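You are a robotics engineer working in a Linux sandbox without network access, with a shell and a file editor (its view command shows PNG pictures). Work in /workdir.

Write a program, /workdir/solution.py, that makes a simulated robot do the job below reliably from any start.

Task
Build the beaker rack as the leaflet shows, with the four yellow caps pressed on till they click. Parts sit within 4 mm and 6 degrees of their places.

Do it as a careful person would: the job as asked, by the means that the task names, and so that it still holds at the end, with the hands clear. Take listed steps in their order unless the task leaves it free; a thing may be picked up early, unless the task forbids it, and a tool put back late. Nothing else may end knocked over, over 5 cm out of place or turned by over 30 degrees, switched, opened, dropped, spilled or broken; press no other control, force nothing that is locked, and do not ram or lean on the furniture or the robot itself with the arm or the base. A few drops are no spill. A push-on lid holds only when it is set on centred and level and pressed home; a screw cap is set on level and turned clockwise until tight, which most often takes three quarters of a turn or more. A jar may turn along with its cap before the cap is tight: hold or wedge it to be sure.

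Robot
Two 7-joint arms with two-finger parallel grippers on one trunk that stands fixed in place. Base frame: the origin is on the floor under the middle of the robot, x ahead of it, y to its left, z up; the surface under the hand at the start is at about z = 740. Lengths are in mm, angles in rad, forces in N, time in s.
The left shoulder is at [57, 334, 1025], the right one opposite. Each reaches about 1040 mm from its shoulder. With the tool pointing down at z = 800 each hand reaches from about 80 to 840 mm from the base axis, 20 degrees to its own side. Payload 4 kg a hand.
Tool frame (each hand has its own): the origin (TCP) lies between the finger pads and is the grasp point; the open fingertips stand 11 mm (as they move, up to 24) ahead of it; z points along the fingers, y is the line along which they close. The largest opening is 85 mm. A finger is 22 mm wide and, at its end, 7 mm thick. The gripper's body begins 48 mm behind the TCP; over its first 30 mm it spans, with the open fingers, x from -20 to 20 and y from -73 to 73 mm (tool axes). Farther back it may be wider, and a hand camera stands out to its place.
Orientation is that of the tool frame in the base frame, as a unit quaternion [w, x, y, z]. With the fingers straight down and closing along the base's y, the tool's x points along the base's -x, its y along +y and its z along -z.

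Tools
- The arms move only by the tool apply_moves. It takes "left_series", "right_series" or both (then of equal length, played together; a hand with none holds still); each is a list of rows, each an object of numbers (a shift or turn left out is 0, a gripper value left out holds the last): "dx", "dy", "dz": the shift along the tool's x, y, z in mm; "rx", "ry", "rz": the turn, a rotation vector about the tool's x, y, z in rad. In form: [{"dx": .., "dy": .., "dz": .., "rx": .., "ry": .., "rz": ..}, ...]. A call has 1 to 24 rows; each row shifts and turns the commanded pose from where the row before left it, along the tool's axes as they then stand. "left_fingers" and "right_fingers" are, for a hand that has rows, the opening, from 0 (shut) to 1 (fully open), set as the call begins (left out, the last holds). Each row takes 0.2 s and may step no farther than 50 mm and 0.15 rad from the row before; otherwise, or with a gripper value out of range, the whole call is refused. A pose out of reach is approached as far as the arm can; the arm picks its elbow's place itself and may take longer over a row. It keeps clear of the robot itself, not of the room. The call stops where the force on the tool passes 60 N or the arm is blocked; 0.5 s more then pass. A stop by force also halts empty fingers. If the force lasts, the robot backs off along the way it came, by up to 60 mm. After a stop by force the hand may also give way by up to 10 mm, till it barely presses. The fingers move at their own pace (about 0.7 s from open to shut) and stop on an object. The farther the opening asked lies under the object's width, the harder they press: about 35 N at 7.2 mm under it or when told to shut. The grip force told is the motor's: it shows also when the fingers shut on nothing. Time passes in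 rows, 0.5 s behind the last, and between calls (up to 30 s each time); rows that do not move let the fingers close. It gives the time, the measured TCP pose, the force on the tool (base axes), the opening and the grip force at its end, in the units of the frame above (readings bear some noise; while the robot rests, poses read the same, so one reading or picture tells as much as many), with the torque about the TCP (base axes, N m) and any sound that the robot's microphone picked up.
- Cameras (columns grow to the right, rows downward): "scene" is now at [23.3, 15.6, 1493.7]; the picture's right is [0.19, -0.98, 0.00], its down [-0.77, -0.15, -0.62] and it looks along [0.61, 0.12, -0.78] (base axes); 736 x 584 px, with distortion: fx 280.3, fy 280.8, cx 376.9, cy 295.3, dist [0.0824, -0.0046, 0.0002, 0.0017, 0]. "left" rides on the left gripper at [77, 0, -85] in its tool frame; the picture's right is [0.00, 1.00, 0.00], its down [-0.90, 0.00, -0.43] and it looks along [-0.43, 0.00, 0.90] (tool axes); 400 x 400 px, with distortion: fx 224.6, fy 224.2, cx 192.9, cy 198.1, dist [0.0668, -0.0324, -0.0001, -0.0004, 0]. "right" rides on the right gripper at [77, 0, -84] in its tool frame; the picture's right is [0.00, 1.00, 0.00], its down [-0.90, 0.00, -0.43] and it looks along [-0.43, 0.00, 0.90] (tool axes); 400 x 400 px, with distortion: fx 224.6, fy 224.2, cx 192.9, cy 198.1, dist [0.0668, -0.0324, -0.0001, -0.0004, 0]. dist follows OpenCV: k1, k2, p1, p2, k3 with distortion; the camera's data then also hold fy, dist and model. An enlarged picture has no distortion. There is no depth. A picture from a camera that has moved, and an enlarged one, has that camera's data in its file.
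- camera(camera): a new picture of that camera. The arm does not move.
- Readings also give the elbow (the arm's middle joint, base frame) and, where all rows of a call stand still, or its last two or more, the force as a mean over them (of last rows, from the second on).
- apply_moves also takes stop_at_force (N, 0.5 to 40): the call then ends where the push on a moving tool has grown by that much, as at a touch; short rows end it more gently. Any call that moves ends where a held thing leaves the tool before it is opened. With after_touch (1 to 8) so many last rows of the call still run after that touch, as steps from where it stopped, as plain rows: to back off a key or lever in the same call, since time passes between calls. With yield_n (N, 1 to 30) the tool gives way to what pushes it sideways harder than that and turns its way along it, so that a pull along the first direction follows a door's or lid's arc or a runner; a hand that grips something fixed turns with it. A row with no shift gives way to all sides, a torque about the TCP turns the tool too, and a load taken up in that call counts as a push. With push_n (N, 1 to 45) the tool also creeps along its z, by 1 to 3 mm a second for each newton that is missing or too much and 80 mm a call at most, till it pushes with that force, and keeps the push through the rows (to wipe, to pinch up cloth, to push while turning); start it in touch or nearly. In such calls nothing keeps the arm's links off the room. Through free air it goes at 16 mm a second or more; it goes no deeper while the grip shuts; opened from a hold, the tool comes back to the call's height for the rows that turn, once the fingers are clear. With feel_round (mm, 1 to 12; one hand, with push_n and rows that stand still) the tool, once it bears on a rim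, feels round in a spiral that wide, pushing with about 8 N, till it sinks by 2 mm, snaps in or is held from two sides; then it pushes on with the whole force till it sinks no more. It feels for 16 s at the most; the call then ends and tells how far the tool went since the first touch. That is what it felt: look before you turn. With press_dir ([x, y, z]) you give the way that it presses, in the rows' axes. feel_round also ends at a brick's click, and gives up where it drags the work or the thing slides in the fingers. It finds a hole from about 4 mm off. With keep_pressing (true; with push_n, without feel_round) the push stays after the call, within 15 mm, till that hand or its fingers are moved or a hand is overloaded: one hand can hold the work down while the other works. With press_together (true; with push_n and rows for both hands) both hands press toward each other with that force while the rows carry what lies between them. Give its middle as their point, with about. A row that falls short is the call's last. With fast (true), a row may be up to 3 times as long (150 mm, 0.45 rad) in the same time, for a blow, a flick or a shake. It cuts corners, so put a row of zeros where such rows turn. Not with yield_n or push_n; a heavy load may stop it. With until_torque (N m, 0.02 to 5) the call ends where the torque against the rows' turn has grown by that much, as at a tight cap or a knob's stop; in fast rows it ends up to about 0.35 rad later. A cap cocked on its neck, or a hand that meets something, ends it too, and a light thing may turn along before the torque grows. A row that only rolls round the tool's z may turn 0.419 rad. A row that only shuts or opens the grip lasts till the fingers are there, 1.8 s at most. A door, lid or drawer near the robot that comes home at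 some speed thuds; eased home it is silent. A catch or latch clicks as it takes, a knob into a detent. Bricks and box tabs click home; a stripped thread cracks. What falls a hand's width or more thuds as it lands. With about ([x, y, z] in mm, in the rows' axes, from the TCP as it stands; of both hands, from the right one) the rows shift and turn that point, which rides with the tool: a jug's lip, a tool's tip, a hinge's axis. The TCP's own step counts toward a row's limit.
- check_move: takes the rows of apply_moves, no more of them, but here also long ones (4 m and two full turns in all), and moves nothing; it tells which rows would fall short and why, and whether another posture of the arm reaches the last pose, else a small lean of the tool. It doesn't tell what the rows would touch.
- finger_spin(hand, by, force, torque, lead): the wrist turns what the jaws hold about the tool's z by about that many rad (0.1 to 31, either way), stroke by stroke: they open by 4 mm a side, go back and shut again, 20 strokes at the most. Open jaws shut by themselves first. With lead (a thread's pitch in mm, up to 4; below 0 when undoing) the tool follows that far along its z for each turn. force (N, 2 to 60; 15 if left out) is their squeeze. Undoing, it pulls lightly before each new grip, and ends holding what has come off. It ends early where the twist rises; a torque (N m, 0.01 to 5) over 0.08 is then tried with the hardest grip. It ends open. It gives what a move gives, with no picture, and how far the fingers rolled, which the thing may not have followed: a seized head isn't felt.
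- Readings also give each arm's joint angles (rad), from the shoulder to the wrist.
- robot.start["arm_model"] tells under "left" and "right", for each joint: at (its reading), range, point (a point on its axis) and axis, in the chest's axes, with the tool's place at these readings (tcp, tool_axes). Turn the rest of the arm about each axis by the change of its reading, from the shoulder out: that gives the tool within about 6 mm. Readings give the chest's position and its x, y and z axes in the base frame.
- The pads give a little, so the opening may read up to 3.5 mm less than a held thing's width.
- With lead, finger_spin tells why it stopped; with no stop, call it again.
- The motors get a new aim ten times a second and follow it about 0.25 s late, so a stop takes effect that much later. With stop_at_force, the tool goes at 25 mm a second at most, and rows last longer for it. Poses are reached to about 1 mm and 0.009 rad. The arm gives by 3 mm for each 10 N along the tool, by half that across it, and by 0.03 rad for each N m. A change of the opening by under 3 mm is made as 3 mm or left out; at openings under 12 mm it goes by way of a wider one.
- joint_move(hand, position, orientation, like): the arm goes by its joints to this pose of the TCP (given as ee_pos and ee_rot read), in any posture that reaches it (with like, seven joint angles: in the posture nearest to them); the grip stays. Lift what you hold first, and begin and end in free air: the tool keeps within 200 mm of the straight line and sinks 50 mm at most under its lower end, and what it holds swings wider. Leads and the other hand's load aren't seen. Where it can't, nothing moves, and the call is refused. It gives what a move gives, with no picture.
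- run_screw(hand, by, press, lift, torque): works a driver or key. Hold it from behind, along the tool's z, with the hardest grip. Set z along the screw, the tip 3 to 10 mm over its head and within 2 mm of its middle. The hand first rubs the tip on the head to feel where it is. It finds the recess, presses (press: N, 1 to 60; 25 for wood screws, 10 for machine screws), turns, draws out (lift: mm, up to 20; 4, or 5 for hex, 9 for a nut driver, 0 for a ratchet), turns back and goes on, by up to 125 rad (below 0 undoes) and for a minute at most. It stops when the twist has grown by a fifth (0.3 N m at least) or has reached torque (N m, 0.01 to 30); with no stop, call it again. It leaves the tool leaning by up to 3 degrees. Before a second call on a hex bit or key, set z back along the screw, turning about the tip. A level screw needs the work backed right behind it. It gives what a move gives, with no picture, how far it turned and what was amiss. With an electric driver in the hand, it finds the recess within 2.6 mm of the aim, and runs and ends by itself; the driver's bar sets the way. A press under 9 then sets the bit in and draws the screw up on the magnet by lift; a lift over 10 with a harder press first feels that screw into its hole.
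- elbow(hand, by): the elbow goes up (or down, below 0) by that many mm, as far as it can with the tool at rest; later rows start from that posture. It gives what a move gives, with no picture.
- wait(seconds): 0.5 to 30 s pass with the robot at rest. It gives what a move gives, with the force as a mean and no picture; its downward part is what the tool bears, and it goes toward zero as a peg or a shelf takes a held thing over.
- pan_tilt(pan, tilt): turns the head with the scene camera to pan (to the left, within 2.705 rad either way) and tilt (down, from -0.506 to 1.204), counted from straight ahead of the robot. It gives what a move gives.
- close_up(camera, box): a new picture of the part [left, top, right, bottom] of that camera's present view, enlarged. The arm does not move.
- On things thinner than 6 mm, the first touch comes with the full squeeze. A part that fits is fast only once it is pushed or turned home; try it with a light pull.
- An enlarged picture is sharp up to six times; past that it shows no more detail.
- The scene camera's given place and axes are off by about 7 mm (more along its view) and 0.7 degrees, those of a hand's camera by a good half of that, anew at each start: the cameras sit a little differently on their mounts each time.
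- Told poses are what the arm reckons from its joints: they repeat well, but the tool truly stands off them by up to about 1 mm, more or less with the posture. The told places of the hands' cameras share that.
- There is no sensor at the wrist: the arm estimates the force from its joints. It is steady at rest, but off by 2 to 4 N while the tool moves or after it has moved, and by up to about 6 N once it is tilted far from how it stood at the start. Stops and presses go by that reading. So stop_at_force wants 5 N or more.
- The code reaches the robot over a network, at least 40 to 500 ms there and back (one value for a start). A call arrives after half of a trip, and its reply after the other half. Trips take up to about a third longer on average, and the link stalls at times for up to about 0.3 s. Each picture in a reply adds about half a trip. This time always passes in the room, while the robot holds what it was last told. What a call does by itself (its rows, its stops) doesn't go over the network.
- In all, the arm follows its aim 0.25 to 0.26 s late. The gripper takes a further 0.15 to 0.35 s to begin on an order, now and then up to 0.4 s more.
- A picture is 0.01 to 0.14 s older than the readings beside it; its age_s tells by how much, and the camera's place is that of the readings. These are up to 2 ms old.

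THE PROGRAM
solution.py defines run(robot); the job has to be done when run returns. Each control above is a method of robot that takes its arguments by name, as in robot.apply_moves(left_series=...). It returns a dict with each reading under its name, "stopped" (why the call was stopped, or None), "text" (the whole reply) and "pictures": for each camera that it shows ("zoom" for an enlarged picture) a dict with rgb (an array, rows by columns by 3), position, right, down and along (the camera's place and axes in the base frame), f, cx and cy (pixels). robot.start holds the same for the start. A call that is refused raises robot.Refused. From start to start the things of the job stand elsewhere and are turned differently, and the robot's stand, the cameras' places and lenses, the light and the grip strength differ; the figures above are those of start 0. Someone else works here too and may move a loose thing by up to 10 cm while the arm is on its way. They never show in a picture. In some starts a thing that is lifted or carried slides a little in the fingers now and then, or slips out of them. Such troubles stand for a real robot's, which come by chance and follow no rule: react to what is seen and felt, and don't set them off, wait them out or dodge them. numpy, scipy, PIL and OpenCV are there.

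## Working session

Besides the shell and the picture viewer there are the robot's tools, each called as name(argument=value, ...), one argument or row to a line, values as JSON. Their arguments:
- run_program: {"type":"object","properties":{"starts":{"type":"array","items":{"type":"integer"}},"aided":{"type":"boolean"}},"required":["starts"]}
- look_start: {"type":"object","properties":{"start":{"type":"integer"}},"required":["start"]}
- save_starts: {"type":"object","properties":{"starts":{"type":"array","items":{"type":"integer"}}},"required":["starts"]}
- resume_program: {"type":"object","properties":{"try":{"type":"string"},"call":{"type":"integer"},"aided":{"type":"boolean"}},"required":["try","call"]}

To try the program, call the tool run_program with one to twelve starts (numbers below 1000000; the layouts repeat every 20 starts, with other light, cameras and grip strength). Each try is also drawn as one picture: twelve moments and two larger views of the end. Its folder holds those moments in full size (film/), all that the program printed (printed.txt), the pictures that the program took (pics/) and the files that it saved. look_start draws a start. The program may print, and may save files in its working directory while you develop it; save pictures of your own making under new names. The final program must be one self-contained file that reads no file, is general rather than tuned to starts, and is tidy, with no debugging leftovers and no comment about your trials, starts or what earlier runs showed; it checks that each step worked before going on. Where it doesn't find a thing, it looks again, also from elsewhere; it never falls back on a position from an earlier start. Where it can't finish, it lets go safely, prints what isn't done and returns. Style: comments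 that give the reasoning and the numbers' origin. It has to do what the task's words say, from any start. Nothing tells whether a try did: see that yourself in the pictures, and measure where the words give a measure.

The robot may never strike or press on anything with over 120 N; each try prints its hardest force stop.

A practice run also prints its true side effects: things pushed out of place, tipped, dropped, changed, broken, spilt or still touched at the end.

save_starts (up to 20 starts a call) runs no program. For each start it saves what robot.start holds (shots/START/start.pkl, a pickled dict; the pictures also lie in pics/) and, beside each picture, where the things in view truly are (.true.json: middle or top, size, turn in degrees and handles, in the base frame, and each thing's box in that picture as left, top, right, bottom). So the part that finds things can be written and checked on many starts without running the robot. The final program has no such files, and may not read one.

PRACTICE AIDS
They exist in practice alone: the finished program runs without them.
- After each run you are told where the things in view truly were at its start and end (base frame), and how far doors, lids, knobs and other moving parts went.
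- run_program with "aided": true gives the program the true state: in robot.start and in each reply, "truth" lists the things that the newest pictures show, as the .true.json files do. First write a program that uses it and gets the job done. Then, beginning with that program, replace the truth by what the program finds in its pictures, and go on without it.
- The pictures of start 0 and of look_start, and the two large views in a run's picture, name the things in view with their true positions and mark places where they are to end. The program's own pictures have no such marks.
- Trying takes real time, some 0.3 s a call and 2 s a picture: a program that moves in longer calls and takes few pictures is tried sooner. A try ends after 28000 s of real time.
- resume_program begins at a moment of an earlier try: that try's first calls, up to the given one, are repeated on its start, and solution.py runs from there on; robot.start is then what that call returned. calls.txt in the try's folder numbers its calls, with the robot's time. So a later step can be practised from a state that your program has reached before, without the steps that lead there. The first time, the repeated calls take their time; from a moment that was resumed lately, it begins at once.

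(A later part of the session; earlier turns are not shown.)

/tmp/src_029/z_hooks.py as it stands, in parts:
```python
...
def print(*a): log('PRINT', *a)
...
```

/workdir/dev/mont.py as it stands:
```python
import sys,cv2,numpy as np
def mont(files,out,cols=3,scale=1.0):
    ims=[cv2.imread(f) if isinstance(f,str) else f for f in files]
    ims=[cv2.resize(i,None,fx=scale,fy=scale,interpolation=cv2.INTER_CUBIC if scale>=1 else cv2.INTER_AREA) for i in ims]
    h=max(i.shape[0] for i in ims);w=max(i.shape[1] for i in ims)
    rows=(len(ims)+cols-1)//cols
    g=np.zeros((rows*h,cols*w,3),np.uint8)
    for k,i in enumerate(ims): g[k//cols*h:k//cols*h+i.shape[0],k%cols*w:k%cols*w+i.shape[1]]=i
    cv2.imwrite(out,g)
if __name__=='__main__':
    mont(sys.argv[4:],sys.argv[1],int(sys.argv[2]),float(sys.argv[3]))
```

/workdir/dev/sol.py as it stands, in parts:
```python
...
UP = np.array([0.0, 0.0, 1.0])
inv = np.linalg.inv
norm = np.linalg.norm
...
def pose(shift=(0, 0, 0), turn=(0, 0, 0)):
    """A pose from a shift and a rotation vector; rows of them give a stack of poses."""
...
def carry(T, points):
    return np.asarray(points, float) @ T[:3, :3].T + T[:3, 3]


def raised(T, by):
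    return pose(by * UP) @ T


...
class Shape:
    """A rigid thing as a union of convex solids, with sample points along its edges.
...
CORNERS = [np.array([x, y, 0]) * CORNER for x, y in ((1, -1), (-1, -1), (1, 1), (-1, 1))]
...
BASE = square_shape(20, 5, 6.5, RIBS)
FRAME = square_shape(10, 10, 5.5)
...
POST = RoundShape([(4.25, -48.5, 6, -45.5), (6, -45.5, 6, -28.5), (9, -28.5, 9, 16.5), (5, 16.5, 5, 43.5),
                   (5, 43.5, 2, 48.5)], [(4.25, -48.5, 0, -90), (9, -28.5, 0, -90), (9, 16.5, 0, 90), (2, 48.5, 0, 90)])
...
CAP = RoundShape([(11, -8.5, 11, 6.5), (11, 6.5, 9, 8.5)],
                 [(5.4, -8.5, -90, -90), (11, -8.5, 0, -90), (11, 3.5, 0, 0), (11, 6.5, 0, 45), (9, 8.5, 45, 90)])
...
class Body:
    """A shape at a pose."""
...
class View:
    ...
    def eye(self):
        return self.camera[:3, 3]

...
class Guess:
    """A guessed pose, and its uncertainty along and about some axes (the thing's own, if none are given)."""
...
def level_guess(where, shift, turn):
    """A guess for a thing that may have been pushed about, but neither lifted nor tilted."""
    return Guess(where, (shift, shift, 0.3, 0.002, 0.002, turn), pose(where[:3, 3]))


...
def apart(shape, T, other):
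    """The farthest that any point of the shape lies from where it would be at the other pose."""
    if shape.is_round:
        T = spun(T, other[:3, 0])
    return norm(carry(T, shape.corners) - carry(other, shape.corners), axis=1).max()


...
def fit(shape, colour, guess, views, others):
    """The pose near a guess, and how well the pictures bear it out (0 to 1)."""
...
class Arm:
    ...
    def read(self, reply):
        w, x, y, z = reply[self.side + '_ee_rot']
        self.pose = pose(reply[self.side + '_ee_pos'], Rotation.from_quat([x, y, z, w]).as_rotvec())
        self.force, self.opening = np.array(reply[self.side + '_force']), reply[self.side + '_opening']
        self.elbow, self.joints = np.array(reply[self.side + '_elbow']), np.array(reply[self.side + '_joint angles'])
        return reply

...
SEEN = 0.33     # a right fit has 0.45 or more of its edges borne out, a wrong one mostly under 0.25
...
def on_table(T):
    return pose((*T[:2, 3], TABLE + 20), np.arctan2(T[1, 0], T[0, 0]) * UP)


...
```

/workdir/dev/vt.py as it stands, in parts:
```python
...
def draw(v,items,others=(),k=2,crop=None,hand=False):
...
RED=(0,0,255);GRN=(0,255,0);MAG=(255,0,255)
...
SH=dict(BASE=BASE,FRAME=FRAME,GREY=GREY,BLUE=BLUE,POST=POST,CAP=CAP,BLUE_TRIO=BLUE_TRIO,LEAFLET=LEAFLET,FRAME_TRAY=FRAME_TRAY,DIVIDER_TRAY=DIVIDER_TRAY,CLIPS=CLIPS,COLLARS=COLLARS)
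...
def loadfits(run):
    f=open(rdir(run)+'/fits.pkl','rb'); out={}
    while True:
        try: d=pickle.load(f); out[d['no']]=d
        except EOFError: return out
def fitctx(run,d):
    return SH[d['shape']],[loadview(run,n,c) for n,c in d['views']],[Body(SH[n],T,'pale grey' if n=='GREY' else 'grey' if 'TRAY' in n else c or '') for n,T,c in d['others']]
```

View /tmp/a.png

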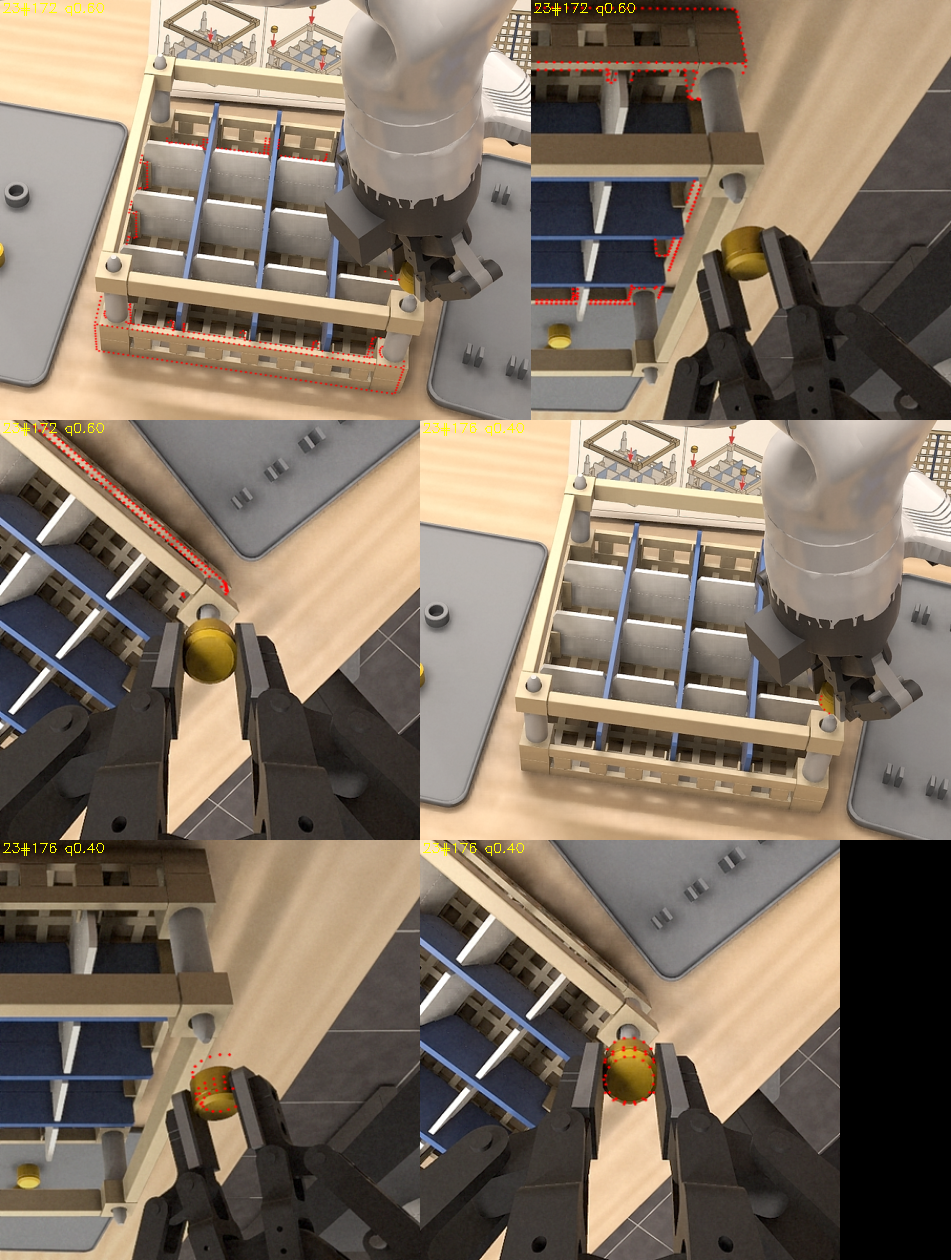

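```bash
cd /workdir/dev && cat vt.py; cat src/b_vision.py
```

```text
"""helpers for offline tests"""
import sys,pickle,glob,time,json
import numpy as np,cv2
np.set_printoptions(suppress=True,precision=2,linewidth=200)
src=''.join(open(f).read() for f in sorted(glob.glob('/workdir/dev/src/[a-y]_*.py')))
open('/workdir/dev/sol.py','w').write(src)
sys.path.insert(0,'/workdir/dev')
from sol import *
from mont import mont
def oldview(f,mount=np.eye(4),opening=85):
    p=pickle.load(open(f,'rb')); b=[]
    if 'tp' in p:
        T=np.eye(4);T[:3,:3]=p['tR'];T[:3,3]=p['tp']; b=[Body(hand_shape(opening),T)]
    v=View(p,mount,1,b); v.raw=p['rgb']; return v
def draw(v,items,others=(),k=2,crop=None,hand=False):
    im=cv2.resize(np.ascontiguousarray(v.raw[:,:,::-1]),None,fx=k,fy=k,interpolation=cv2.INTER_CUBIC)
    im=(255*(im/255.)**0.8).astype(np.uint8); al=[]
    for sh,T,col in items:
        i=v.visible(sh,T,others); uv=v.project(carry(v.posed(sh,T),sh.points[i]))
        for u in (uv+0.5)*k-0.5: cv2.circle(im,tuple(int(x) for x in np.round(u*16)),12,col,-1,cv2.LINE_AA,4)
        al.append((v.project(carry(T,sh.corners))+0.5)*k)
    if hand:
        for b in v.robot_bodies:
            for s in b.shape.solids:
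                P=carry(b.pose,s); P=P[(P-v.eye)@v.camera[:3,2]>5]
                if len(P)>2: cv2.polylines(im,[cv2.convexHull(((v.project(P)+0.5)*k).astype(np.int32))],True,(0,255,0),1)
    if crop:
        a=np.vstack(al); lo=np.clip(a.min(0)-crop,0,np.array(im.shape[1::-1])-20).astype(int); hi=np.maximum(a.max(0)+crop,lo+20).astype(int); im=im[lo[1]:hi[1],lo[0]:hi[0]]
    return im
RED=(0,0,255);GRN=(0,255,0);MAG=(255,0,255)
def desc(T): s=six(T); return '%7.1f %7.1f %6.1f | %6.2f %6.2f %7.2f'%(*s[:3],*np.degrees(s[3:]))
SH=dict(BASE=BASE,FRAME=FRAME,GREY=GREY,BLUE=BLUE,POST=POST,CAP=CAP,BLUE_TRIO=BLUE_TRIO,LEAFLET=LEAFLET,FRAME_TRAY=FRAME_TRAY,DIVIDER_TRAY=DIVIDER_TRAY,CLIPS=CLIPS,COLLARS=COLLARS)
def rdir(run): return glob.glob('/workdir/runs/%s*'%run)[0] if not run.startswith('/') else run
def loadview(run,no,camera=None,mount=None):
    p=pickle.load(open('%s/v%03d.pkl'%(rdir(run),no),'rb')); p['rgb']=cv2.imdecode(p['png'],cv2.IMREAD_COLOR)
    v=View(p,p['mount'] if mount is None else mount,p.get('gains',1),[Body(hand_shape(o),T) for T,o in p['hands']]+[Body(LIMB,T) for T in p.get('limbs',[])]); v.raw=p['rgb']; v.truth=p['truth']; v.no=no; v.p=p
    if camera is not None: v.camera=camera
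    return v
def loadfits(run):
    f=open(rdir(run)+'/fits.pkl','rb'); out={}
    while True:
        try: d=pickle.load(f); out[d['no']]=d
        except EOFError: return out
def fitctx(run,d):
    return SH[d['shape']],[loadview(run,n,c) for n,c in d['views']],[Body(SH[n],T,'pale grey' if n=='GREY' else 'grey' if 'TRAY' in n else c or '') for n,T,c in d['others']]

# --------------------------------------------------------------------------------------- vision

def ramp(value, low, high):
    return np.clip((value - low) / (high - low), 0, 1)


# How much a pixel looks like each material, from 0 to 1. They are ratios, so that shade and the
# cameras' exposure matter little; the bounds lie between the material and the wood or the trays.
COLOURS = {
    'blue': lambda r, g, b: ramp((b - np.maximum(r, g)) / (b + 20), 0.12, 0.24),
    'yellow': lambda r, g, b: ramp((np.minimum(r, g) - b) / (r + 20), 0.35, 0.48),
    'pale grey': lambda r, g, b: ramp(abs(r - b) / (r + 20), 0.2, 0.11) * ramp(g, 60, 200),
    'grey': lambda r, g, b: ramp(abs(r - b) / (r + 20), 0.2, 0.11) * ramp(g, 40, 150),
    'beige': lambda r, g, b: ramp((r - b) / (r + 20), 0.08, 0.2) * ramp(g, 50, 140),
}
BASE_COLOUR = np.array([215, 195, 155])     # as it looks where the trays look neutral


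def sample(image, uv):
    uv = uv.astype(np.float32)
    return cv2.remap(image, uv[..., 0], uv[..., 1], cv2.INTER_LINEAR, borderMode=cv2.BORDER_CONSTANT)


def slopes(image):
    return [cv2.Sobel(image, cv2.CV_32F, dx, 1 - dx, scale=1 / 8) for dx in (1, 0)]


def camera_pose(picture):
    axes = np.column_stack([picture[key] for key in ('right', 'down', 'along')])
    return pose(picture['position'], Rotation.from_matrix(axes).as_rotvec())


class View:
    """An undistorted picture, its camera's pose, and the robot's own bodies at that moment."""

    def __init__(self, picture, mount, gains, robot_bodies):
        self.told = camera_pose(picture)
        self.camera = self.told @ mount
        self.f, self.centre = picture['f'], np.array([picture['cx'], picture['cy']])
        self.robot_bodies, self.wiped = robot_bodies, False
        self.rgb = cv2.GaussianBlur((picture['rgb'] * gains).astype(np.float32), (0, 0), 0.8)
        self.size = np.array(self.rgb.shape[1::-1])
        self.gx, self.gy = slopes(self.rgb)
        # The slope that counts as half an edge: a step of some 10 grey levels, more in a grainy picture.
        self.faint = 2.0 + 1.5 * np.percentile(norm(self.gx, axis=2), 30)

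    @property
    def eye(self):
        return self.camera[:3, 3]

    def project(self, points):
        local = (points - self.eye) @ self.camera[:3, :3]
        return self.centre + self.f * local[..., :2] / np.maximum(local[..., 2:], 1)

    def pixels_per_mm(self, point):
        return self.f / max((point - self.eye) @ self.camera[:3, 2], 40)

    def posed(self, shape, T):
        return spun(T, self.eye - T[..., :3, 3]) if shape.is_round else T

    def visible(self, shape, T, others):
        """The indices of the edge samples that are in the picture and that nothing hides."""
        T = self.posed(shape, T)
        points, eye = carry(T, shape.points), carry(inv(T), self.eye)
        uv, sight = self.project(points), eye - shape.points
        faces = np.maximum((sight * shape.normals_a).sum(1), (sight * shape.normals_b).sum(1)) > 0
        index = np.flatnonzero(faces & (uv > 4).all(1) & (uv < self.size - 5).all(1))
        for body, grow in [(Body(shape, T), -0.4)] + [(b, 0.3) for b in others] + [(b, 1.5) for b in self.robot_bodies]:
            index = index[~body.hides(self.eye, points[index], grow)]
        return index

    def cover(self, bodies):
        """A mask of the pixels that these bodies take up."""
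        mask = np.zeros(self.rgb.shape[:2], np.uint8)
        for body in bodies:
            for solid in body.shape.solids:
                points = carry(body.pose, solid)
                points = points[(points - self.eye) @ self.camera[:3, 2] > 5]
                if len(points) > 2:
                    cv2.fillConvexPoly(mask, cv2.convexHull(self.project(points).round().astype(np.int32)), 1)
        return cv2.dilate(mask, np.ones((5, 5), np.uint8)) > 0

    def without(self, bodies):
        """A copy of the view from which the edges of these bodies are wiped; of rough models, all that they cover."""
        mask = self.cover([body for body in bodies if body.shape in (LEAFLET, CLIPS, COLLARS)]).astype(np.uint8)
        for body in bodies:
            shape, T = body.shape, self.posed(body.shape, body.pose)
            index = self.visible(shape, T, [])
            half = shape.tangents[index] * shape.lengths[index, None] / 2
            ends = [self.project(carry(T, shape.points[index] + side * half)) for side in (-1, 1)]
            width = int(2 + 1.5 * self.pixels_per_mm(T[:3, 3]))
            cv2.polylines(mask, list(np.stack(ends, axis=1).round().astype(np.int32)), False, 1, width)
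        view = copy(self)
        view.gx, view.gy = (np.where(mask[..., None], 0, slope) for slope in (self.gx, self.gy))
        view.wiped = True
        return view

    def cues(self, colour, ignored):
        """Per pixel: the thinned edges beside a colour, as doubled-angle vectors, and the likeness to it.

        With doubled angles an edge along a model's edge counts for it and one across it against it,
        so that a lattice or other clutter sums to nothing.
        """
        xx, yy, xy = [(a * b).sum(2) for a, b in ((self.gx, self.gx), (self.gy, self.gy), (self.gx, self.gy))]
        energy = np.hypot(xx - yy, 2 * xy) + 1e-6
        angle = np.arctan2(2 * xy, xx - yy) / 2
        grid, step = np.indices(energy.shape)[::-1].transpose(1, 2, 0), np.dstack([np.cos(angle), np.sin(angle)])
        crest = energy >= np.maximum(sample(energy, grid + step), sample(energy, grid - step))
        likeness = COLOURS[colour](*self.rgb.transpose(2, 0, 1))
        beside = ramp(cv2.dilate(likeness, np.ones((5, 5), np.uint8)), -0.05, 0.3)
        weight = crest * beside / (energy + 3 * self.faint ** 2)
        cues = np.dstack([weight * (xx - yy), weight * 2 * xy, likeness]).astype(np.float32)
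        cues[self.cover(ignored), 2 * self.wiped:] = 0      # the edges that a wiped view has left do count
        return cues


class Evidence:
    """Scores many poses of a shape at once against one view, blurred so that near misses count."""

    def __init__(self, view, shape, colour, index, ignored, near):
        self.view, self.shape = view, shape
        stride = len(index) // 130 + 1      # some 100 samples are enough for a search
        self.index, self.lengths = index[::stride], shape.lengths[index[::stride]] * stride
        self.cues, self.zoom = view.cues(colour, ignored), view.pixels_per_mm(near)

    def blur(self, mm):
        # The maps are shrunk till the blur is 1.5 of their pixels; 3.8 = 1.5 sqrt(2 pi) scales a clean edge to 1.
        size = np.ceil(self.view.size / max(1.0, mm * self.zoom / 1.5)).astype(int)
        self.shrink = size / self.view.size
        maps = cv2.GaussianBlur(cv2.resize(self.cues, tuple(size), interpolation=cv2.INTER_AREA), (0, 0), 1.5)
        self.maps = 3.8 * np.dstack([maps[..., :2] / np.float32(self.shrink[0]), *slopes(maps[..., 2])])

    def score(self, poses):
        """The length of edge, in mm, that the picture bears out, plus the outline with the right colour inside."""
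        view, shape, index = self.view, self.shape, self.index
        if not len(index):
            return np.zeros(len(poses))
        local = (inv(view.camera) @ view.posed(shape, poses))[:, :3].astype(np.float32)

        def turned(vectors):
            return (local[:, :, :3] @ vectors[index].T.astype(np.float32)).transpose(1, 0, 2)

        point = turned(shape.points) + local[:, :, 3].T[:, :, None]
        a, b = turned(shape.normals_a), turned(shape.normals_b)
        front_a, front_b = (point * a).sum(0) < 0, (point * b).sum(0) < 0
        across = np.cross(point, turned(shape.tangents), axis=0)    # normal of the plane through eye and edge
        length = np.hypot(across[0], across[1]) + 1e-6
        nx, ny = across[:2] / length * np.sign((across * (a + b)).sum(0))
        depth = np.maximum(point[2], 1)
        uv = view.centre + view.f * (point[:2] / depth).transpose(1, 2, 0)
        cos2, sin2, cx, cy = sample(self.maps, (uv + 0.5) * self.shrink - 0.5).transpose(2, 0, 1)
        edge = np.clip(cos2 * (nx * nx - ny * ny) + sin2 * 2 * nx * ny, -0.5, 1) - 0.1
        outline = front_a != front_b
        gain = edge * (outline + 0.5 * (front_a & front_b)) - 1.5 * outline * (cx * nx + cy * ny)
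        return (gain * np.minimum(length / depth, 1)) @ self.lengths


class Guess:
    """A guessed pose, and its uncertainty along and about some axes (the thing's own, if none are given)."""

    def __init__(self, where, spread, axes=None):
        self.pose, self.spread = where, np.asarray(spread, float)
        self.pivot = np.eye(4) if axes is None else inv(where) @ axes

    def moved(self, poses, steps):
        return poses @ self.pivot @ pose(steps[..., :3], steps[..., 3:]) @ inv(self.pivot)

    def offsets(self, poses):
        return six(inv(self.pose @ self.pivot) @ poses @ self.pivot)


def level_guess(where, shift, turn):
    """A guess for a thing that may have been pushed about, but neither lifted nor tilted."""
    return Guess(where, (shift, shift, 0.3, 0.002, 0.002, turn), pose(where[:3, 3]))


def climb(shape, seeds, evidence, guess, blurs, penalty, keep, cell):
    """Lets the best seeds climb by random steps through ever sharper maps; returns the best few.

    Of seeds that stand alike within `cell` times the blur only one is kept, so that one decoy can't take all places.
    """
    def score(poses):
        return np.concatenate([sum(e.score(chunk) for e in evidence) - penalty(chunk)
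                               for chunk in np.array_split(poses, len(poses) // 500 + 1)])

    # A step moves the shape's edges by about the blur, so a long, thin part may roll far in one.
    squares = (carry(inv(guess.pivot), shape.points) ** 2).mean(0)
    levers = np.r_[1, 1, 1, np.sqrt(squares.sum() - squares)]
    poses = seeds
    for blur in blurs:
        for e in evidence:
            e.blur(blur)
        scores = score(poses)
        order = np.argsort(-scores)
        cells = np.c_[poses[order, :3, 3] / (cell * blur), poses[order, :3, 2]].round()
        best = order[np.sort(np.unique(cells, axis=0, return_index=True)[1])[:keep]]
        poses, scores = poses[best], scores[best]
        stride = np.minimum(0.7 * blur / levers, 0.5 * guess.spread)
        for _ in range(6):
            size = (10 * len(poses), 6)
            trials = guess.moved(np.repeat(poses, 10, axis=0), RNG.normal(size=size) * stride * (RNG.random(size) < 0.6))
            gains = score(trials).reshape(-1, 10)
            better = gains.max(1) > scores
            poses[better] = trials[10 * np.arange(len(poses)) + gains.argmax(1)][better]
            scores = np.maximum(scores, gains.max(1))
        keep = max(keep // 2, 4)
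    return poses[np.argsort(-scores)]


def refine(shape, T, guess, views, others):
    """Gauss-Newton fit of the visible edges to the nearest crests in the pictures.

    Returns the pose, the length of edge that lies on a crest, and the length that should be visible.
    """
    offsets = np.arange(-5, 5.1, 0.5)
    for round_no, reach in enumerate((2.5, 2.0, 1.5, 1.2, 1.0, 1.0)):
        if round_no % 3 == 0:
            seen = [view.visible(shape, T, others) for view in views]
        matrix, vector = np.diag(guess.spread ** -2), -guess.offsets(T) / guess.spread ** 2
        matched = shown = 0.0
        for view, index in zip(views, seen):
            if not len(index):
                continue
            drawn, axes = view.posed(shape, T), T @ guess.pivot
            points = carry(drawn, shape.points[index])
            uv, depth = view.project(points), (points - view.eye) @ view.camera[:3, 2]
            across = np.cross(points - view.eye, shape.tangents[index] @ drawn[:3, :3].T)
            normal = across @ view.camera[:3, :2]
            length = norm(normal, axis=1) + 1e-6
            normal, across = normal / length[:, None], across / length[:, None]
            line = uv[:, None] + offsets[:, None] * normal[:, None]
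            gx, gy = sample(view.gx, line), sample(view.gy, line)
            nx, ny = normal[:, 0, None, None], normal[:, 1, None, None]
            slope, slant = norm(gx * nx + gy * ny, axis=2), norm(gy * nx - gx * ny, axis=2)
            left, mid, right = slope[:, :-2], slope[:, 1:-1], slope[:, 2:]
            crest = (mid > left) & (mid >= right) & (slant[:, 1:-1] < 0.6 * mid)
            offset = offsets[1:-1] + 0.25 * crest * (right - left) / np.maximum(2 * mid - left - right, 1e-6)
            weight = crest * mid ** 2 / (mid ** 2 + 3 * view.faint ** 2) * np.exp(-0.5 * (offset / reach) ** 2)
            pick = np.arange(len(index)), weight.argmax(1)
            lengths = shape.lengths[index] * np.minimum(length / depth, 1)
            weight, offset = weight[pick] * lengths, offset[pick]
            matched, shown = matched + weight.sum(), shown + lengths.sum()
            push = (across * (view.f / depth)[:, None]) @ axes[:3, :3]
            jacobian = np.c_[push, np.cross(carry(inv(axes), points), push)]
            # Each 10 mm of edge counts as one measurement, good to 0.5 pixel and 0.3 mm of the model.
            weight = weight / 10 / (0.5 ** 2 + (0.3 * view.f / depth) ** 2)
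            matrix, vector = matrix + (jacobian.T * weight) @ jacobian, vector + jacobian.T @ (weight * offset)
        T = guess.moved(T, np.linalg.solve(matrix, vector))
    return T, matched, shown


def apart(shape, T, other):
    """The farthest that any point of the shape lies from where it would be at the other pose."""
    if shape.is_round:
        T = spun(T, other[:3, 0])
    return norm(carry(T, shape.corners) - carry(other, shape.corners), axis=1).max()


def best_of(shape, candidates, count, guess_for, views, others, penalty):
    """Refines so many distinct candidates; returns the best pose and the share of its edges that is borne out."""
    tried = []
    for T in candidates:
        if len(tried) < count and all(apart(shape, T, other) > 1.5 for other in tried):
            tried.append(T)
    fits = [refine(shape, T, guess_for(T), views, others) for T in tried]
    T, matched, shown = max(fits, key=lambda f: f[1] - 0.25 * f[2] - penalty(f[0]))
    return T, matched / (shown + 0.3 * shape.radius)


def fit(shape, colour, guess, views, others):
    """The pose near a guess, and how well the pictures bear it out (0 to 1)."""
    evidence = [Evidence(v, shape, colour, v.visible(shape, guess.pose, others), [], guess.pose[:3, 3]) for v in views]

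    def penalty(poses):
        return 0.015 * shape.radius * ((guess.offsets(poses) / guess.spread) ** 2).sum(-1)

    seeds = guess.moved(guess.pose, RNG.normal(size=(500, 6)) * guess.spread * np.linspace(0, 1.5, 500)[:, None])
    doubt = max(guess.spread[:3].max(), guess.spread[3:].max() * shape.radius)
    found = climb(shape, seeds, evidence, guess, [b for b in (6, 3) if b < 0.7 * doubt] + [1.5, 0.8], penalty, 16, 0.3)
    return best_of(shape, [found[0], guess.pose, *found[1:]], 4, lambda T: guess, views, others, penalty)


LEVEL, ANYHOW = (20, 20, 0.3, 0.002, 0.002, 0.2), (20, 20, 20, 0.5, 0.5, 0.5)     # how freely a search may step


def seek(shape, colour, seeds, spread, views, others, hints=()):
    """The best pose among widely strewn seeds and a few hints. What known things of that colour explain is left out."""
    alike = [body for body in others if body.shape is LEAFLET or colour in body.colour]     # pale grey is grey, too
    evidence = [Evidence(v, shape, colour, np.arange(len(shape.points)), alike + v.robot_bodies, seeds[:, :3, 3].mean(0))
                for v in views]

    def sunk(poses):
        return 0.1 * shape.radius * np.maximum(TABLE - 2 - shape.lowest(poses), 0)

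    def unlikely(T):
        inside = sum(shape.lengths[body.distance(carry(T, shape.points)) < -1].sum() for body in others)
        return sunk(T) + 4 * inside - sum(e.score(T[None])[0] for e in evidence)

    blurs = [blur for blur in (10, 6, 3, 1.5) if blur < 0.7 * shape.levers.min()]
    found = climb(shape, seeds, evidence, Guess(seeds[0], spread), blurs, sunk, 240, 2)
    return best_of(shape, [*hints, *found], 10, lambda T: Guess(T, spread), views, others, unlikely)


def seek_base(view):
    """The base is as pale as the table and full of edges; what stands out is its square of four dark holes."""
    cell, origin = 2.0, np.array([150, -550, TABLE + 40])
    plane = origin + cell * np.indices((400, 550, 1)).reshape(3, 400, 550).transpose(1, 2, 0)
    top, green, blue = sample(view.rgb, view.project(plane)).transpose(2, 0, 1)
    around = cv2.morphologyEx(top, cv2.MORPH_CLOSE, cv2.getStructuringElement(cv2.MORPH_ELLIPSE, (9, 9)))
    spots = cv2.GaussianBlur((around - top) / (around + 40), (0, 0), 1.5)
    near = cv2.dilate(spots, np.ones((3, 3), np.uint8))
    peaks = np.argwhere(spots == near)
    peaks = peaks[np.argsort(-spots[tuple(peaks.T)])[:400]]
    # Two peaks make one side. A camera that is nearer or farther than told scales it by a few per cent.
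    sides = peaks[:, None] - peaks
    scales = norm(sides, axis=2) * cell / (2 * CORNER)
    ends, starts = np.argwhere(abs(scales - 1) < 0.09)[:32000].T        # OpenCV samples no longer rows
    sides, scales = sides[ends, starts], scales[ends, starts]
    corners = peaks[starts] + np.stack([0 * sides, sides, sides @ [[0, 1], [-1, 0]], sides @ [[1, 1], [-1, 1]]])
    # The frame has the same four holes, but the dark tray shows between them.
    pale = sample(cv2.blur(COLOURS['beige'](top, green, blue), (80, 80)), corners.mean(axis=0, keepdims=True)[..., ::-1])[0]
    merit = sample(near, corners[..., ::-1]).min(axis=0) * pale ** 2
    centres = view.eye + (origin + cell * corners.mean(axis=0) @ np.eye(2, 3) - view.eye) / scales[:, None]
    squares = pose(centres - 20 * UP, wrap(np.arctan2(sides[:, 1:], sides[:, :1]), 0, np.pi / 2) * UP)
    best = np.argsort(-merit)[:(merit >= 0.6 * merit.max()).sum()]
    return best_of(BASE, squares[best], 10, lambda T: Guess(T, (3, 3, 3, 0.015, 0.015, 0.02)), [view], [], lambda T: 0)
```

```bash
cd /workdir/dev && cat > t32.py <<'EOF'
"""cap-phase views: base or frame as the reference; where does each put the pin of the cap's post, in each view?"""
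from vt import *
import re
out=[]
for run in sys.argv[1:]:
    F=loadfits(run); ks=sorted(F)
    for k in ks:
        d=F[k]
        if d['shape']=='CAP' and d['where']=='insert':
            b=F[k-4]; sh,vs,ot=fitctx(run,b); tr=d['truth']
            post=min((x for x in tr if x['name']=='corner post'),key=lambda x:norm(np.array(x['centre'][:2])-d['res'][0][:2,3]))
            cap=min((x for x in tr if x['name']=='post cap'),key=lambda x:norm(np.array(x['centre'])-d['res'][0][:3,3]))
            want=np.array(cap['centre'][:2])-post['centre'][:2]
            base0=b['args'][1]; row=[]
            for name,lift in (('BASE',0),('FRAME',75)):
                vs=fitctx(run,b)[1]
                others=ot if lift==0 else [o for o in ot if o.shape is not FRAME]+[Body(BASE,base0,'beige')]
                S=SH[name]
                T,q=fit(S,'beige',level_guess(raised(base0,lift),5,0.025),vs,others); B=on_table(T); T=raised(B,lift)
                g=Guess(T,(1.5,1.5,1,0.003,0.003,0.006)); qs=[]; corr=[]
                for v in vs:
                    seen,qq=fit(S,'beige',g,[v],others); c=T@inv(seen) if qq>SEEN and apart(S,seen,T)<4 else np.eye(4)
                    v.camera=c@v.camera; qs.append(qq); corr.append(norm(carry(c,d['res'][0][:3,3])-d['res'][0][:3,3]))
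                oldc=d['views'][2][1]@inv(b['views'][2][1])
                gp=c@inv(oldc)@d['args'][1]; piv=c@inv(oldc)@d['args'][3]
                _,_,ot2=fitctx(run,d)
                W,qc=fit(CAP,'yellow',Guess(gp,d['args'][2],piv),vs,ot2)
                pin=min((carry(B,cc) for cc in CORNERS),key=lambda p:norm(p[:2]-W[:2,3]))
                err=W[:2,3]-pin[:2]-want
                row+= [norm(err),q,qc,max(corr),W[2,3]-cap['centre'][2]]
            out.append(row)
            if max(row[0],row[5])>1.6: print(run[-2:],k,np.array(row))
o=np.array(out); print(len(o),'mean',o.mean(0),'\nmax',o.max(0),'\nmin',o.min(0))
EOF
time python t32.py 029_start23 029_start25 029_start32 029_start34 > /tmp/o1.txt & python t32.py 029_start35 029_start37 029_start38 029_start39 020_start20 020_start21 020_start22 > /tmp/o2.txt; wait; cat /tmp/o1.txt /tmp/o2.txt
```

```text
23 176 [6.18 0.59 0.45 1.29 0.06 1.91 0.49 0.63 3.84 0.73]
23 181 [5.85 0.58 0.38 3.5  0.31 1.16 0.51 0.63 3.1  0.7 ]
23 186 [ 5.42  0.59  0.42  1.81 -1.52  0.69  0.52  0.64  2.79  0.51]
23 203 [4.56 0.62 0.39 1.21 0.43 1.33 0.51 0.62 2.59 0.68]
23 208 [ 4.03  0.59  0.39  3.46 -0.93  4.47  0.5   0.44  2.19  2.1 ]
23 213 [5.14 0.6  0.52 3.58 4.47 0.49 0.51 0.59 3.19 0.61]
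25 156 [ 1.35  0.61  0.6   1.77  0.84  2.87  0.6   0.66  0.93 -0.14]
32 151 [ 1.19  0.6   0.65  2.32  1.83  3.29  0.58  0.66  2.71 -0.79]
32 184 [0.71 0.61 0.65 1.59 0.21 2.07 0.55 0.69 2.15 0.06]
34 151 [ 0.69  0.6   0.7   1.23  0.93  2.65  0.58  0.59  2.78 -0.7 ]
34 162 [ 0.46  0.6   0.6   1.7  -0.35  1.72  0.52  0.6   2.67 -0.2 ]
22 mean [1.93 0.6  0.56 2.08 0.62 1.42 0.54 0.61 2.41 0.49] 
max [6.18 0.66 0.7  3.58 4.47 4.47 0.6  0.69 3.84 2.1 ] 
min [ 0.13  0.53  0.38  0.92 -1.52  0.35  0.49  0.44  0.93 -0.79]
35 177 [ 0.6   0.64  0.61  1.06  0.86  1.88  0.61  0.54  2.36 -0.55]
37 162 [ 1.37  0.67  0.56  1.34 -0.38  1.64  0.63  0.57  2.74 -0.33]
38 185 [1.   0.63 0.6  1.58 1.37 2.61 0.61 0.58 1.16 1.24]
39 162 [0.73 0.65 0.59 1.69 1.21 1.87 0.62 0.64 2.67 0.46]
39 173 [1.39 0.6  0.57 1.58 1.44 1.65 0.6  0.63 1.65 0.92]
20 167 [0.44 0.65 0.49 1.41 0.95 1.89 0.64 0.53 2.56 0.55]
22 151 [1.46 0.68 0.67 0.62 0.44 1.84 0.63 0.68 3.04 0.78]
22 162 [0.45 0.68 0.58 0.85 0.82 1.9  0.57 0.6  2.19 0.86]
28 mean [0.8  0.63 0.61 1.43 0.73 1.14 0.59 0.61 2.1  0.63] 
max [1.56 0.73 0.73 2.49 1.69 2.61 0.64 0.74 3.04 1.85] 
min [ 0.13  0.51  0.49  0.61 -0.38  0.21  0.52  0.52  0.68 -0.55]
real	0m46.778s
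user	0m45.678s
sys	0m0.302s
```

```bash
cd /workdir/dev && python - <<'EOF'
s=open('t32.py').read()
s=s.replace("out=[]\n","out=[]\nSH['RACK']=Shape(BASE.solids+[s+75*UP for s in FRAME.solids])\n")
s=s.replace("(('BASE',0),('FRAME',75))","(('BASE',0),('RACK',0))").replace("others=ot if lift==0 else [o for o in ot if o.shape is not FRAME]+[Body(BASE,base0,'beige')]","others=ot if name=='BASE' else [o for o in ot if o.shape is not FRAME]")
open('t33.py','w').write(s)
EOF
python t33.py 029_start23 029_start25 029_start32 029_start34 020_start24 020_start26 020_start27 020_start28 > /tmp/o1.txt & python t33.py 029_start35 029_start37 029_start38 029_start39 020_start20 020_start21 020_start22 020_start30 020_start31 020_start33 > /tmp/o2.txt; wait; cat /tmp/o1.txt /tmp/o2.txt
```

```text
23 176 [6.18 0.59 0.45 1.29 0.06 2.   0.48 0.58 3.92 0.24]
23 181 [5.85 0.58 0.38 3.5  0.31 5.63 0.5  0.49 2.97 3.18]
23 186 [ 5.42  0.59  0.42  1.81 -1.52  4.27  0.53  0.43  2.96 -0.77]
23 203 [4.56 0.62 0.39 1.21 0.43 3.79 0.53 0.42 0.8  3.35]
23 208 [ 4.03  0.59  0.39  3.46 -0.93  3.51  0.5   0.39  2.76 -0.99]
23 213 [5.14 0.6  0.52 3.58 4.47 4.33 0.53 0.48 2.76 3.35]
23 230 [ 1.01  0.53  0.5   3.01  0.32  3.7   0.53  0.43  2.23 -0.74]
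26 173 [0.99 0.6  0.65 1.6  1.18 1.67 0.58 0.68 2.38 1.44]
27 180 [0.59 0.68 0.65 1.3  0.74 1.62 0.62 0.65 2.28 0.48]
38 mean [1.39 0.61 0.58 1.84 0.74 1.45 0.56 0.59 2.32 0.76] 
max [6.18 0.69 0.71 3.58 4.47 5.63 0.64 0.73 3.92 3.35] 
min [ 0.12  0.53  0.38  0.68 -1.52  0.16  0.48  0.39  0.8  -0.99]
35 177 [0.6  0.64 0.61 1.06 0.86 2.08 0.62 0.53 1.38 0.43]
39 173 [1.39 0.6  0.57 1.58 1.44 1.86 0.58 0.6  2.51 1.6 ]
20 167 [0.44 0.65 0.49 1.41 0.95 1.99 0.62 0.49 2.87 0.33]
22 151 [1.35 0.68 0.66 0.7  0.97 2.03 0.63 0.68 2.05 1.44]
33 162 [ 0.99  0.63  0.56  1.   -0.56  2.53  0.56  0.53  2.32 -1.12]
42 mean [0.74 0.62 0.6  1.53 0.75 1.08 0.59 0.61 2.11 0.67] 
max [1.57 0.73 0.73 2.66 1.69 2.53 0.67 0.73 3.65 1.87] 
min [ 0.13  0.51  0.45  0.61 -0.56  0.02  0.51  0.44  0.92 -1.12]
```

```bash
cd /workdir/dev && grep MOUNTS ../runs/029_start23/log.txt | cut -c1-330; grep "fit BASE \[[0-9]*, " ../runs/029_start23/log.txt | awk '{print $1, $3, $10, $(NF-9),$(NF-8),$(NF-7),$(NF-6),$(NF-5)}' | tail -32 | paste - - | cut -c1-150; cat > /tmp/t.py <<'EOF'
from vt import *
run='029_start23'; F=loadfits(run); b=F[172]; sh,vs,ot=fitctx(run,b); tr=b['truth']
g=lambda n:[x for x in tr if x['name']==n]
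B=pose(g('rack base')[0]['centre'],np.radians(g('rack base')[0]['yaw'])*UP); print(g('rack base'),g('top frame'))
cap=min(g('post cap'),key=lambda x:-x['centre'][2])
items=[(BASE,B,RED),(FRAME,pose(g('top frame')[0]['centre'],np.radians(g('top frame')[0]['yaw'])*UP),GRN),(CAP,pose(cap['centre']),RED)]+[(POST,pose(p['centre']),MAG) for p in g('corner post')]
ims=[]
for v in vs[1:]:
    im=None
    its=[(s,T,c) for s,T,c in items]
    im=draw(v,its,[o for o in ot if o.shape not in (POST,FRAME)],k=2); ims.append(cv2.resize(im,(800,800)))
cv2.imwrite('/tmp/a.png',np.hstack(ims))
EOF
python - < /tmp/t.py
```

```text
  58.9    81 MOUNTS {'scene': '2.5 0.9 -8.4 | 0.5 -0.1 0.6', 'left': '-0.9 -1.3 4.3 | 0.2 0.3 -0.1', 'right': '1.2 1.3 -12.2 | 0.0 0.1 0.4'} [array([85., 81., 81.]), array([89., 89., 87.]), array([ 97.,  99., 101.])] ERR [-0.4  0.   0. ] yaw 0.3 tilt 0.0/0
178.9 #64 0.65 -0.5 ERR [0.5 0.6 0.4]	194.1 #70 0.63 -0.6 ERR [0.6 0.7 0.1]
206.1 #75 0.62 -0.6 ERR [0.5 0.6 0.4]	221.4 #81 0.62 -0.6 ERR [0.6 0.4 0.1]
233.1 #86 0.67 -0.6 ERR [0.5 0.2 0.1]	256.7 #92 0.58 ERR [ 0.6 -0.1 -0.3]
266.6 #97 0.62 ERR [ 0.7 -0.1 -0.5]	284.0 #103 0.47 ERR [-0.4 -0.1 1. ]
293.9 #108 0.52 ERR [ 0.6 -0.7 -0.4]	309.7 #114 0.62 ERR [ 0.1 -0.1 0.2]
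319.5 #119 0.60 ERR [ 0.3 -0.1 -0.1]	332.8 #125 0.60 ERR [ 0.5 -0.2 -0.4]
342.0 #130 0.57 ERR [ 0.5 -0.4 -0.4]	358.6 #136 0.56 -0.7 ERR [0.8 0.1 0.1]
369.6 #141 0.55 -0.7 ERR [-0.4 0.2 0.1]	404.1 #147 0.59 -0.7 ERR [-0.9 0.3 0.7]
470.8 #161 0.57 -0.6 ERR [-1.3 0.1 1.1]	480.1 #166 0.57 ERR [-1.3 0. 1. ]
522.3 #172 0.60 -0.5 ERR [-0.3 3.7 -1.4]	529.1 #177 0.58 -0.5 ERR [-0.2 3.3 -1.1]
536.0 #182 0.59 -0.6 ERR [-0.2 3.7 -1.4]	576.0 #187 0.56 -0.6 ERR [-0.9 0.6 0.9]
641.3 #199 0.61 -0.5 ERR [-0.2 3.6 -1.3]	648.3 #204 0.59 ERR [-0.3 3.4 -1. ]
654.8 #209 0.60 -0.7 ERR [-0.1 3.2 -0.8]	694.6 #214 0.58 -0.6 ERR [-0.9 0.3 0.7]
756.9 #226 0.53 -0.9 ERR [-1.5 -0.6 1.3]	766.1 #231 0.53 -0.6 ERR [-0.1 2.7 -0.7]
791.3 #237 0.62 -0.6 ERR [-1. 0.2 0.6]	800.2 #242 0.60 -0.6 ERR [-1.2 0. 0.7]
823.0 #248 0.60 -0.6 ERR [-1.1 -0.1 0.6]	831.5 #253 0.61 -0.7 ERR [-1.3 0.1 0.8]
[{'name': 'rack base', 'centre': [574.0, 1.0, 760.0], 'size': [240.0, 240.0, 40.0], 'yaw': -90.0, 'tilt': 0, 'foot_top_z': [740.0, 780.0]}] [{'name': 'top frame', 'centre': [574.0, 1.0, 835.0], 'size': [240.0, 240.0, 20.0], 'yaw': -90.0, 'tilt': 0, 'foot_top_z': [825.0, 845.0]}]
```

View /tmp/a.png

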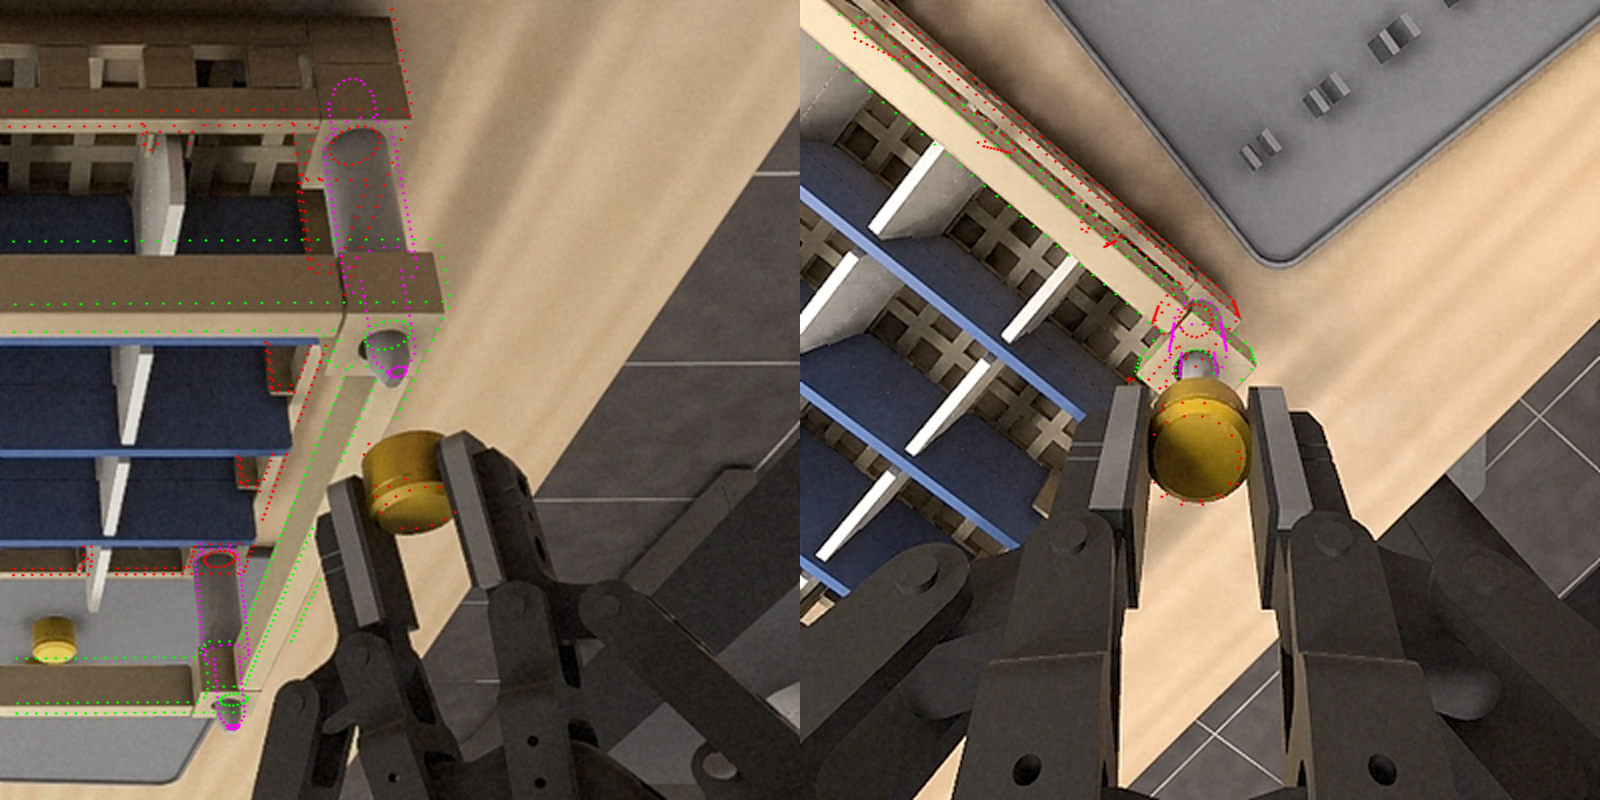

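```bash
cd /workdir/dev && cat > t34.py <<'EOF'
"""cap-phase views: the post as the reference"""
from vt import *
out=[]
for run in sys.argv[1:]:
    F=loadfits(run); ks=sorted(F)
    for k in ks:
        d=F[k]
        if d['shape']=='CAP' and d['where']=='insert':
            b=F[k-4]; sh,vs,ot=fitctx(run,b); tr=d['truth']
            post=min((x for x in tr if x['name']=='corner post'),key=lambda x:norm(np.array(x['centre'][:2])-d['res'][0][:2,3]))
            cap=min((x for x in tr if x['name']=='post cap'),key=lambda x:norm(np.array(x['centre'])-d['res'][0][:3,3]))
            want=np.array(cap['centre'][:2])-post['centre'][:2]
            B=on_table(b['res'][0]); W=d['res'][0]
            pin=min((carry(B,cc) for cc in CORNERS),key=lambda p:norm(p[:2]-W[:2,3])); row=[norm(W[:2,3]-pin[:2]-want),d['res'][1]]
            P0=pose(pin+48.5*UP); _,_,ot2=fitctx(run,d)
            oldc=d['views'][2][1]@inv(b['views'][2][1]); gp=inv(oldc)@d['args'][1]; piv=inv(oldc)@d['args'][3]
            otp=[o for o in ot2 if not (o.shape is POST and norm(o.pose[:2,3]-pin[:2])<20)]+[Body(CAP,gp,'yellow')]
            P,q=fit(POST,'grey',Guess(P0,(2.5,2.5,0.5,0.005,0.005,0.001)),vs,otp)
            W,qc=fit(CAP,'yellow',Guess(gp,d['args'][2],piv),vs,ot2)
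            row+=[norm(W[:2,3]-P[:2,3]-want),q,qc]
            qs=[]
            for v in vs:
                seen,qq=fit(POST,'grey',Guess(P,(1.5,1.5,1.5,0.002,0.002,0.001)),[v],otp)
                c=pose((P-seen)[:3,3]) if qq>SEEN else np.eye(4); v.camera=c@v.camera; qs.append(qq)
            W,qc=fit(CAP,'yellow',Guess(c@gp,d['args'][2],c@piv),vs,ot2)
            row+=[norm(W[:2,3]-P[:2,3]-want),qc,*qs]
            out.append(row)
            if max(row[0],row[2],row[5])>1.6: print(run[-2:],k,np.array(row))
o=np.array(out); print(len(o),'mean',o.mean(0),'\nmax',o.max(0),'\nmin',o.min(0))
EOF
python t34.py 029_start23 029_start25 029_start32 029_start34 020_start24 020_start26 020_start27 020_start28 > /tmp/o1.txt & python t34.py 029_start35 029_start37 029_start38 029_start39 020_start20 020_start21 020_start22 020_start30 020_start31 020_start33 > /tmp/o2.txt; wait; cat /tmp/o1.txt /tmp/o2.txt
```

```text
23 176 [6.61 0.4  2.44 0.51 0.5  0.97 0.6  0.53 0.7  0.46]
23 181 [5.58 0.41 1.71 0.47 0.51 0.2  0.61 0.54 0.7  0.47]
23 186 [5.4  0.41 4.63 0.45 0.49 4.   0.43 0.67 0.65 0.07]
23 203 [4.98 0.47 1.59 0.45 0.44 1.66 0.52 0.59 0.7  0.31]
23 208 [5.3  0.41 1.46 0.44 0.44 0.81 0.51 0.48 0.69 0.4 ]
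23 213 [5.83 0.48 4.48 0.51 0.48 4.55 0.47 0.5  0.69 0.  ]
23 230 [1.16 0.5  1.63 0.5  0.47 0.22 0.57 0.57 0.7  0.47]
25 167 [0.12 0.54 2.7  0.57 0.5  2.7  0.5  0.54 0.61 0.  ]
32 184 [0.64 0.65 2.06 0.59 0.54 1.96 0.5  0.6  0.56 0.  ]
34 162 [0.44 0.59 1.64 0.54 0.52 1.64 0.53 0.56 0.65 0.  ]
34 173 [1.2  0.56 1.67 0.69 0.52 1.38 0.54 0.66 0.72 0.  ]
34 184 [0.16 0.56 1.96 0.68 0.57 1.92 0.57 0.61 0.62 0.  ]
26 162 [0.73 0.51 2.01 0.59 0.42 1.91 0.43 0.33 0.65 0.09]
26 184 [0.84 0.64 2.43 0.56 0.6  2.37 0.53 0.46 0.55 0.  ]
28 180 [0.79 0.56 1.44 0.74 0.54 1.79 0.49 0.64 0.7  0.  ]
38 mean [1.44 0.58 1.39 0.6  0.55 1.24 0.57 0.59 0.67 0.08] 
max [6.61 0.72 4.63 0.74 0.68 4.55 0.72 0.74 0.74 0.53] 
min [0.12 0.4  0.24 0.44 0.42 0.2  0.43 0.33 0.54 0.  ]Traceback (most recent call last):
  File "/workdir/dev/t34.py", line 2, in <module>
    from vt import *
  File "/workdir/dev/vt.py", line 32, in <module>
    SH=dict(BASE=BASE,FRAME=FRAME,GREY=GREY,BLUE=BLUE,POST=POST,CAP=CAP,BLUE_TRIO=BLUE_TRIO,LEAFLET=LEAFLET,FRAME_TRAY=FRAME_TRAY,DIVIDER_TRAY=DIVIDER_TRAY,CLIPS=CLIPS,COLLARS=COLLARS)
                 ^^^^
NameError: name 'BASE' is not defined
```

```bash
cd /workdir && cat > solution.py <<'EOF'
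import numpy as np
from scipy.spatial.transform import Rotation
def show(r):
    print(r['time_s'], r['left_ee_pos'], r['left_force'], r['left_opening'], r.get('stopped'), {k: str(v)[:200] for k, v in r.items() if not k.startswith(('left_', 'right_', 'chest', 'head')) and k not in ('text', 'pictures', 'truth', 'time_s', 'stopped', 'arm_model')})
def cap(robot):
    r = robot.camera(camera='right')
    print([(x['name'][:6], x['centre'], x['tilt']) for x in r['truth'] if x['name'] == 'rack base' or (x['centre'][0] < 500 and x['centre'][1] < -50 and 'divider' not in x['name'])])
def run(robot):
    s = robot.start; show(s); cap(robot)
    w, x, y, z = s['left_ee_rot']; R = Rotation.from_quat([x, y, z, w]).as_matrix()
    r = robot.apply_moves(left_series=[{'dx': 0.0}] * 3, push_n=10, feel_round=7, press_dir=list(map(float, -R[2])))
    show(r); cap(robot)
EOF
```

```text
(no output)
```

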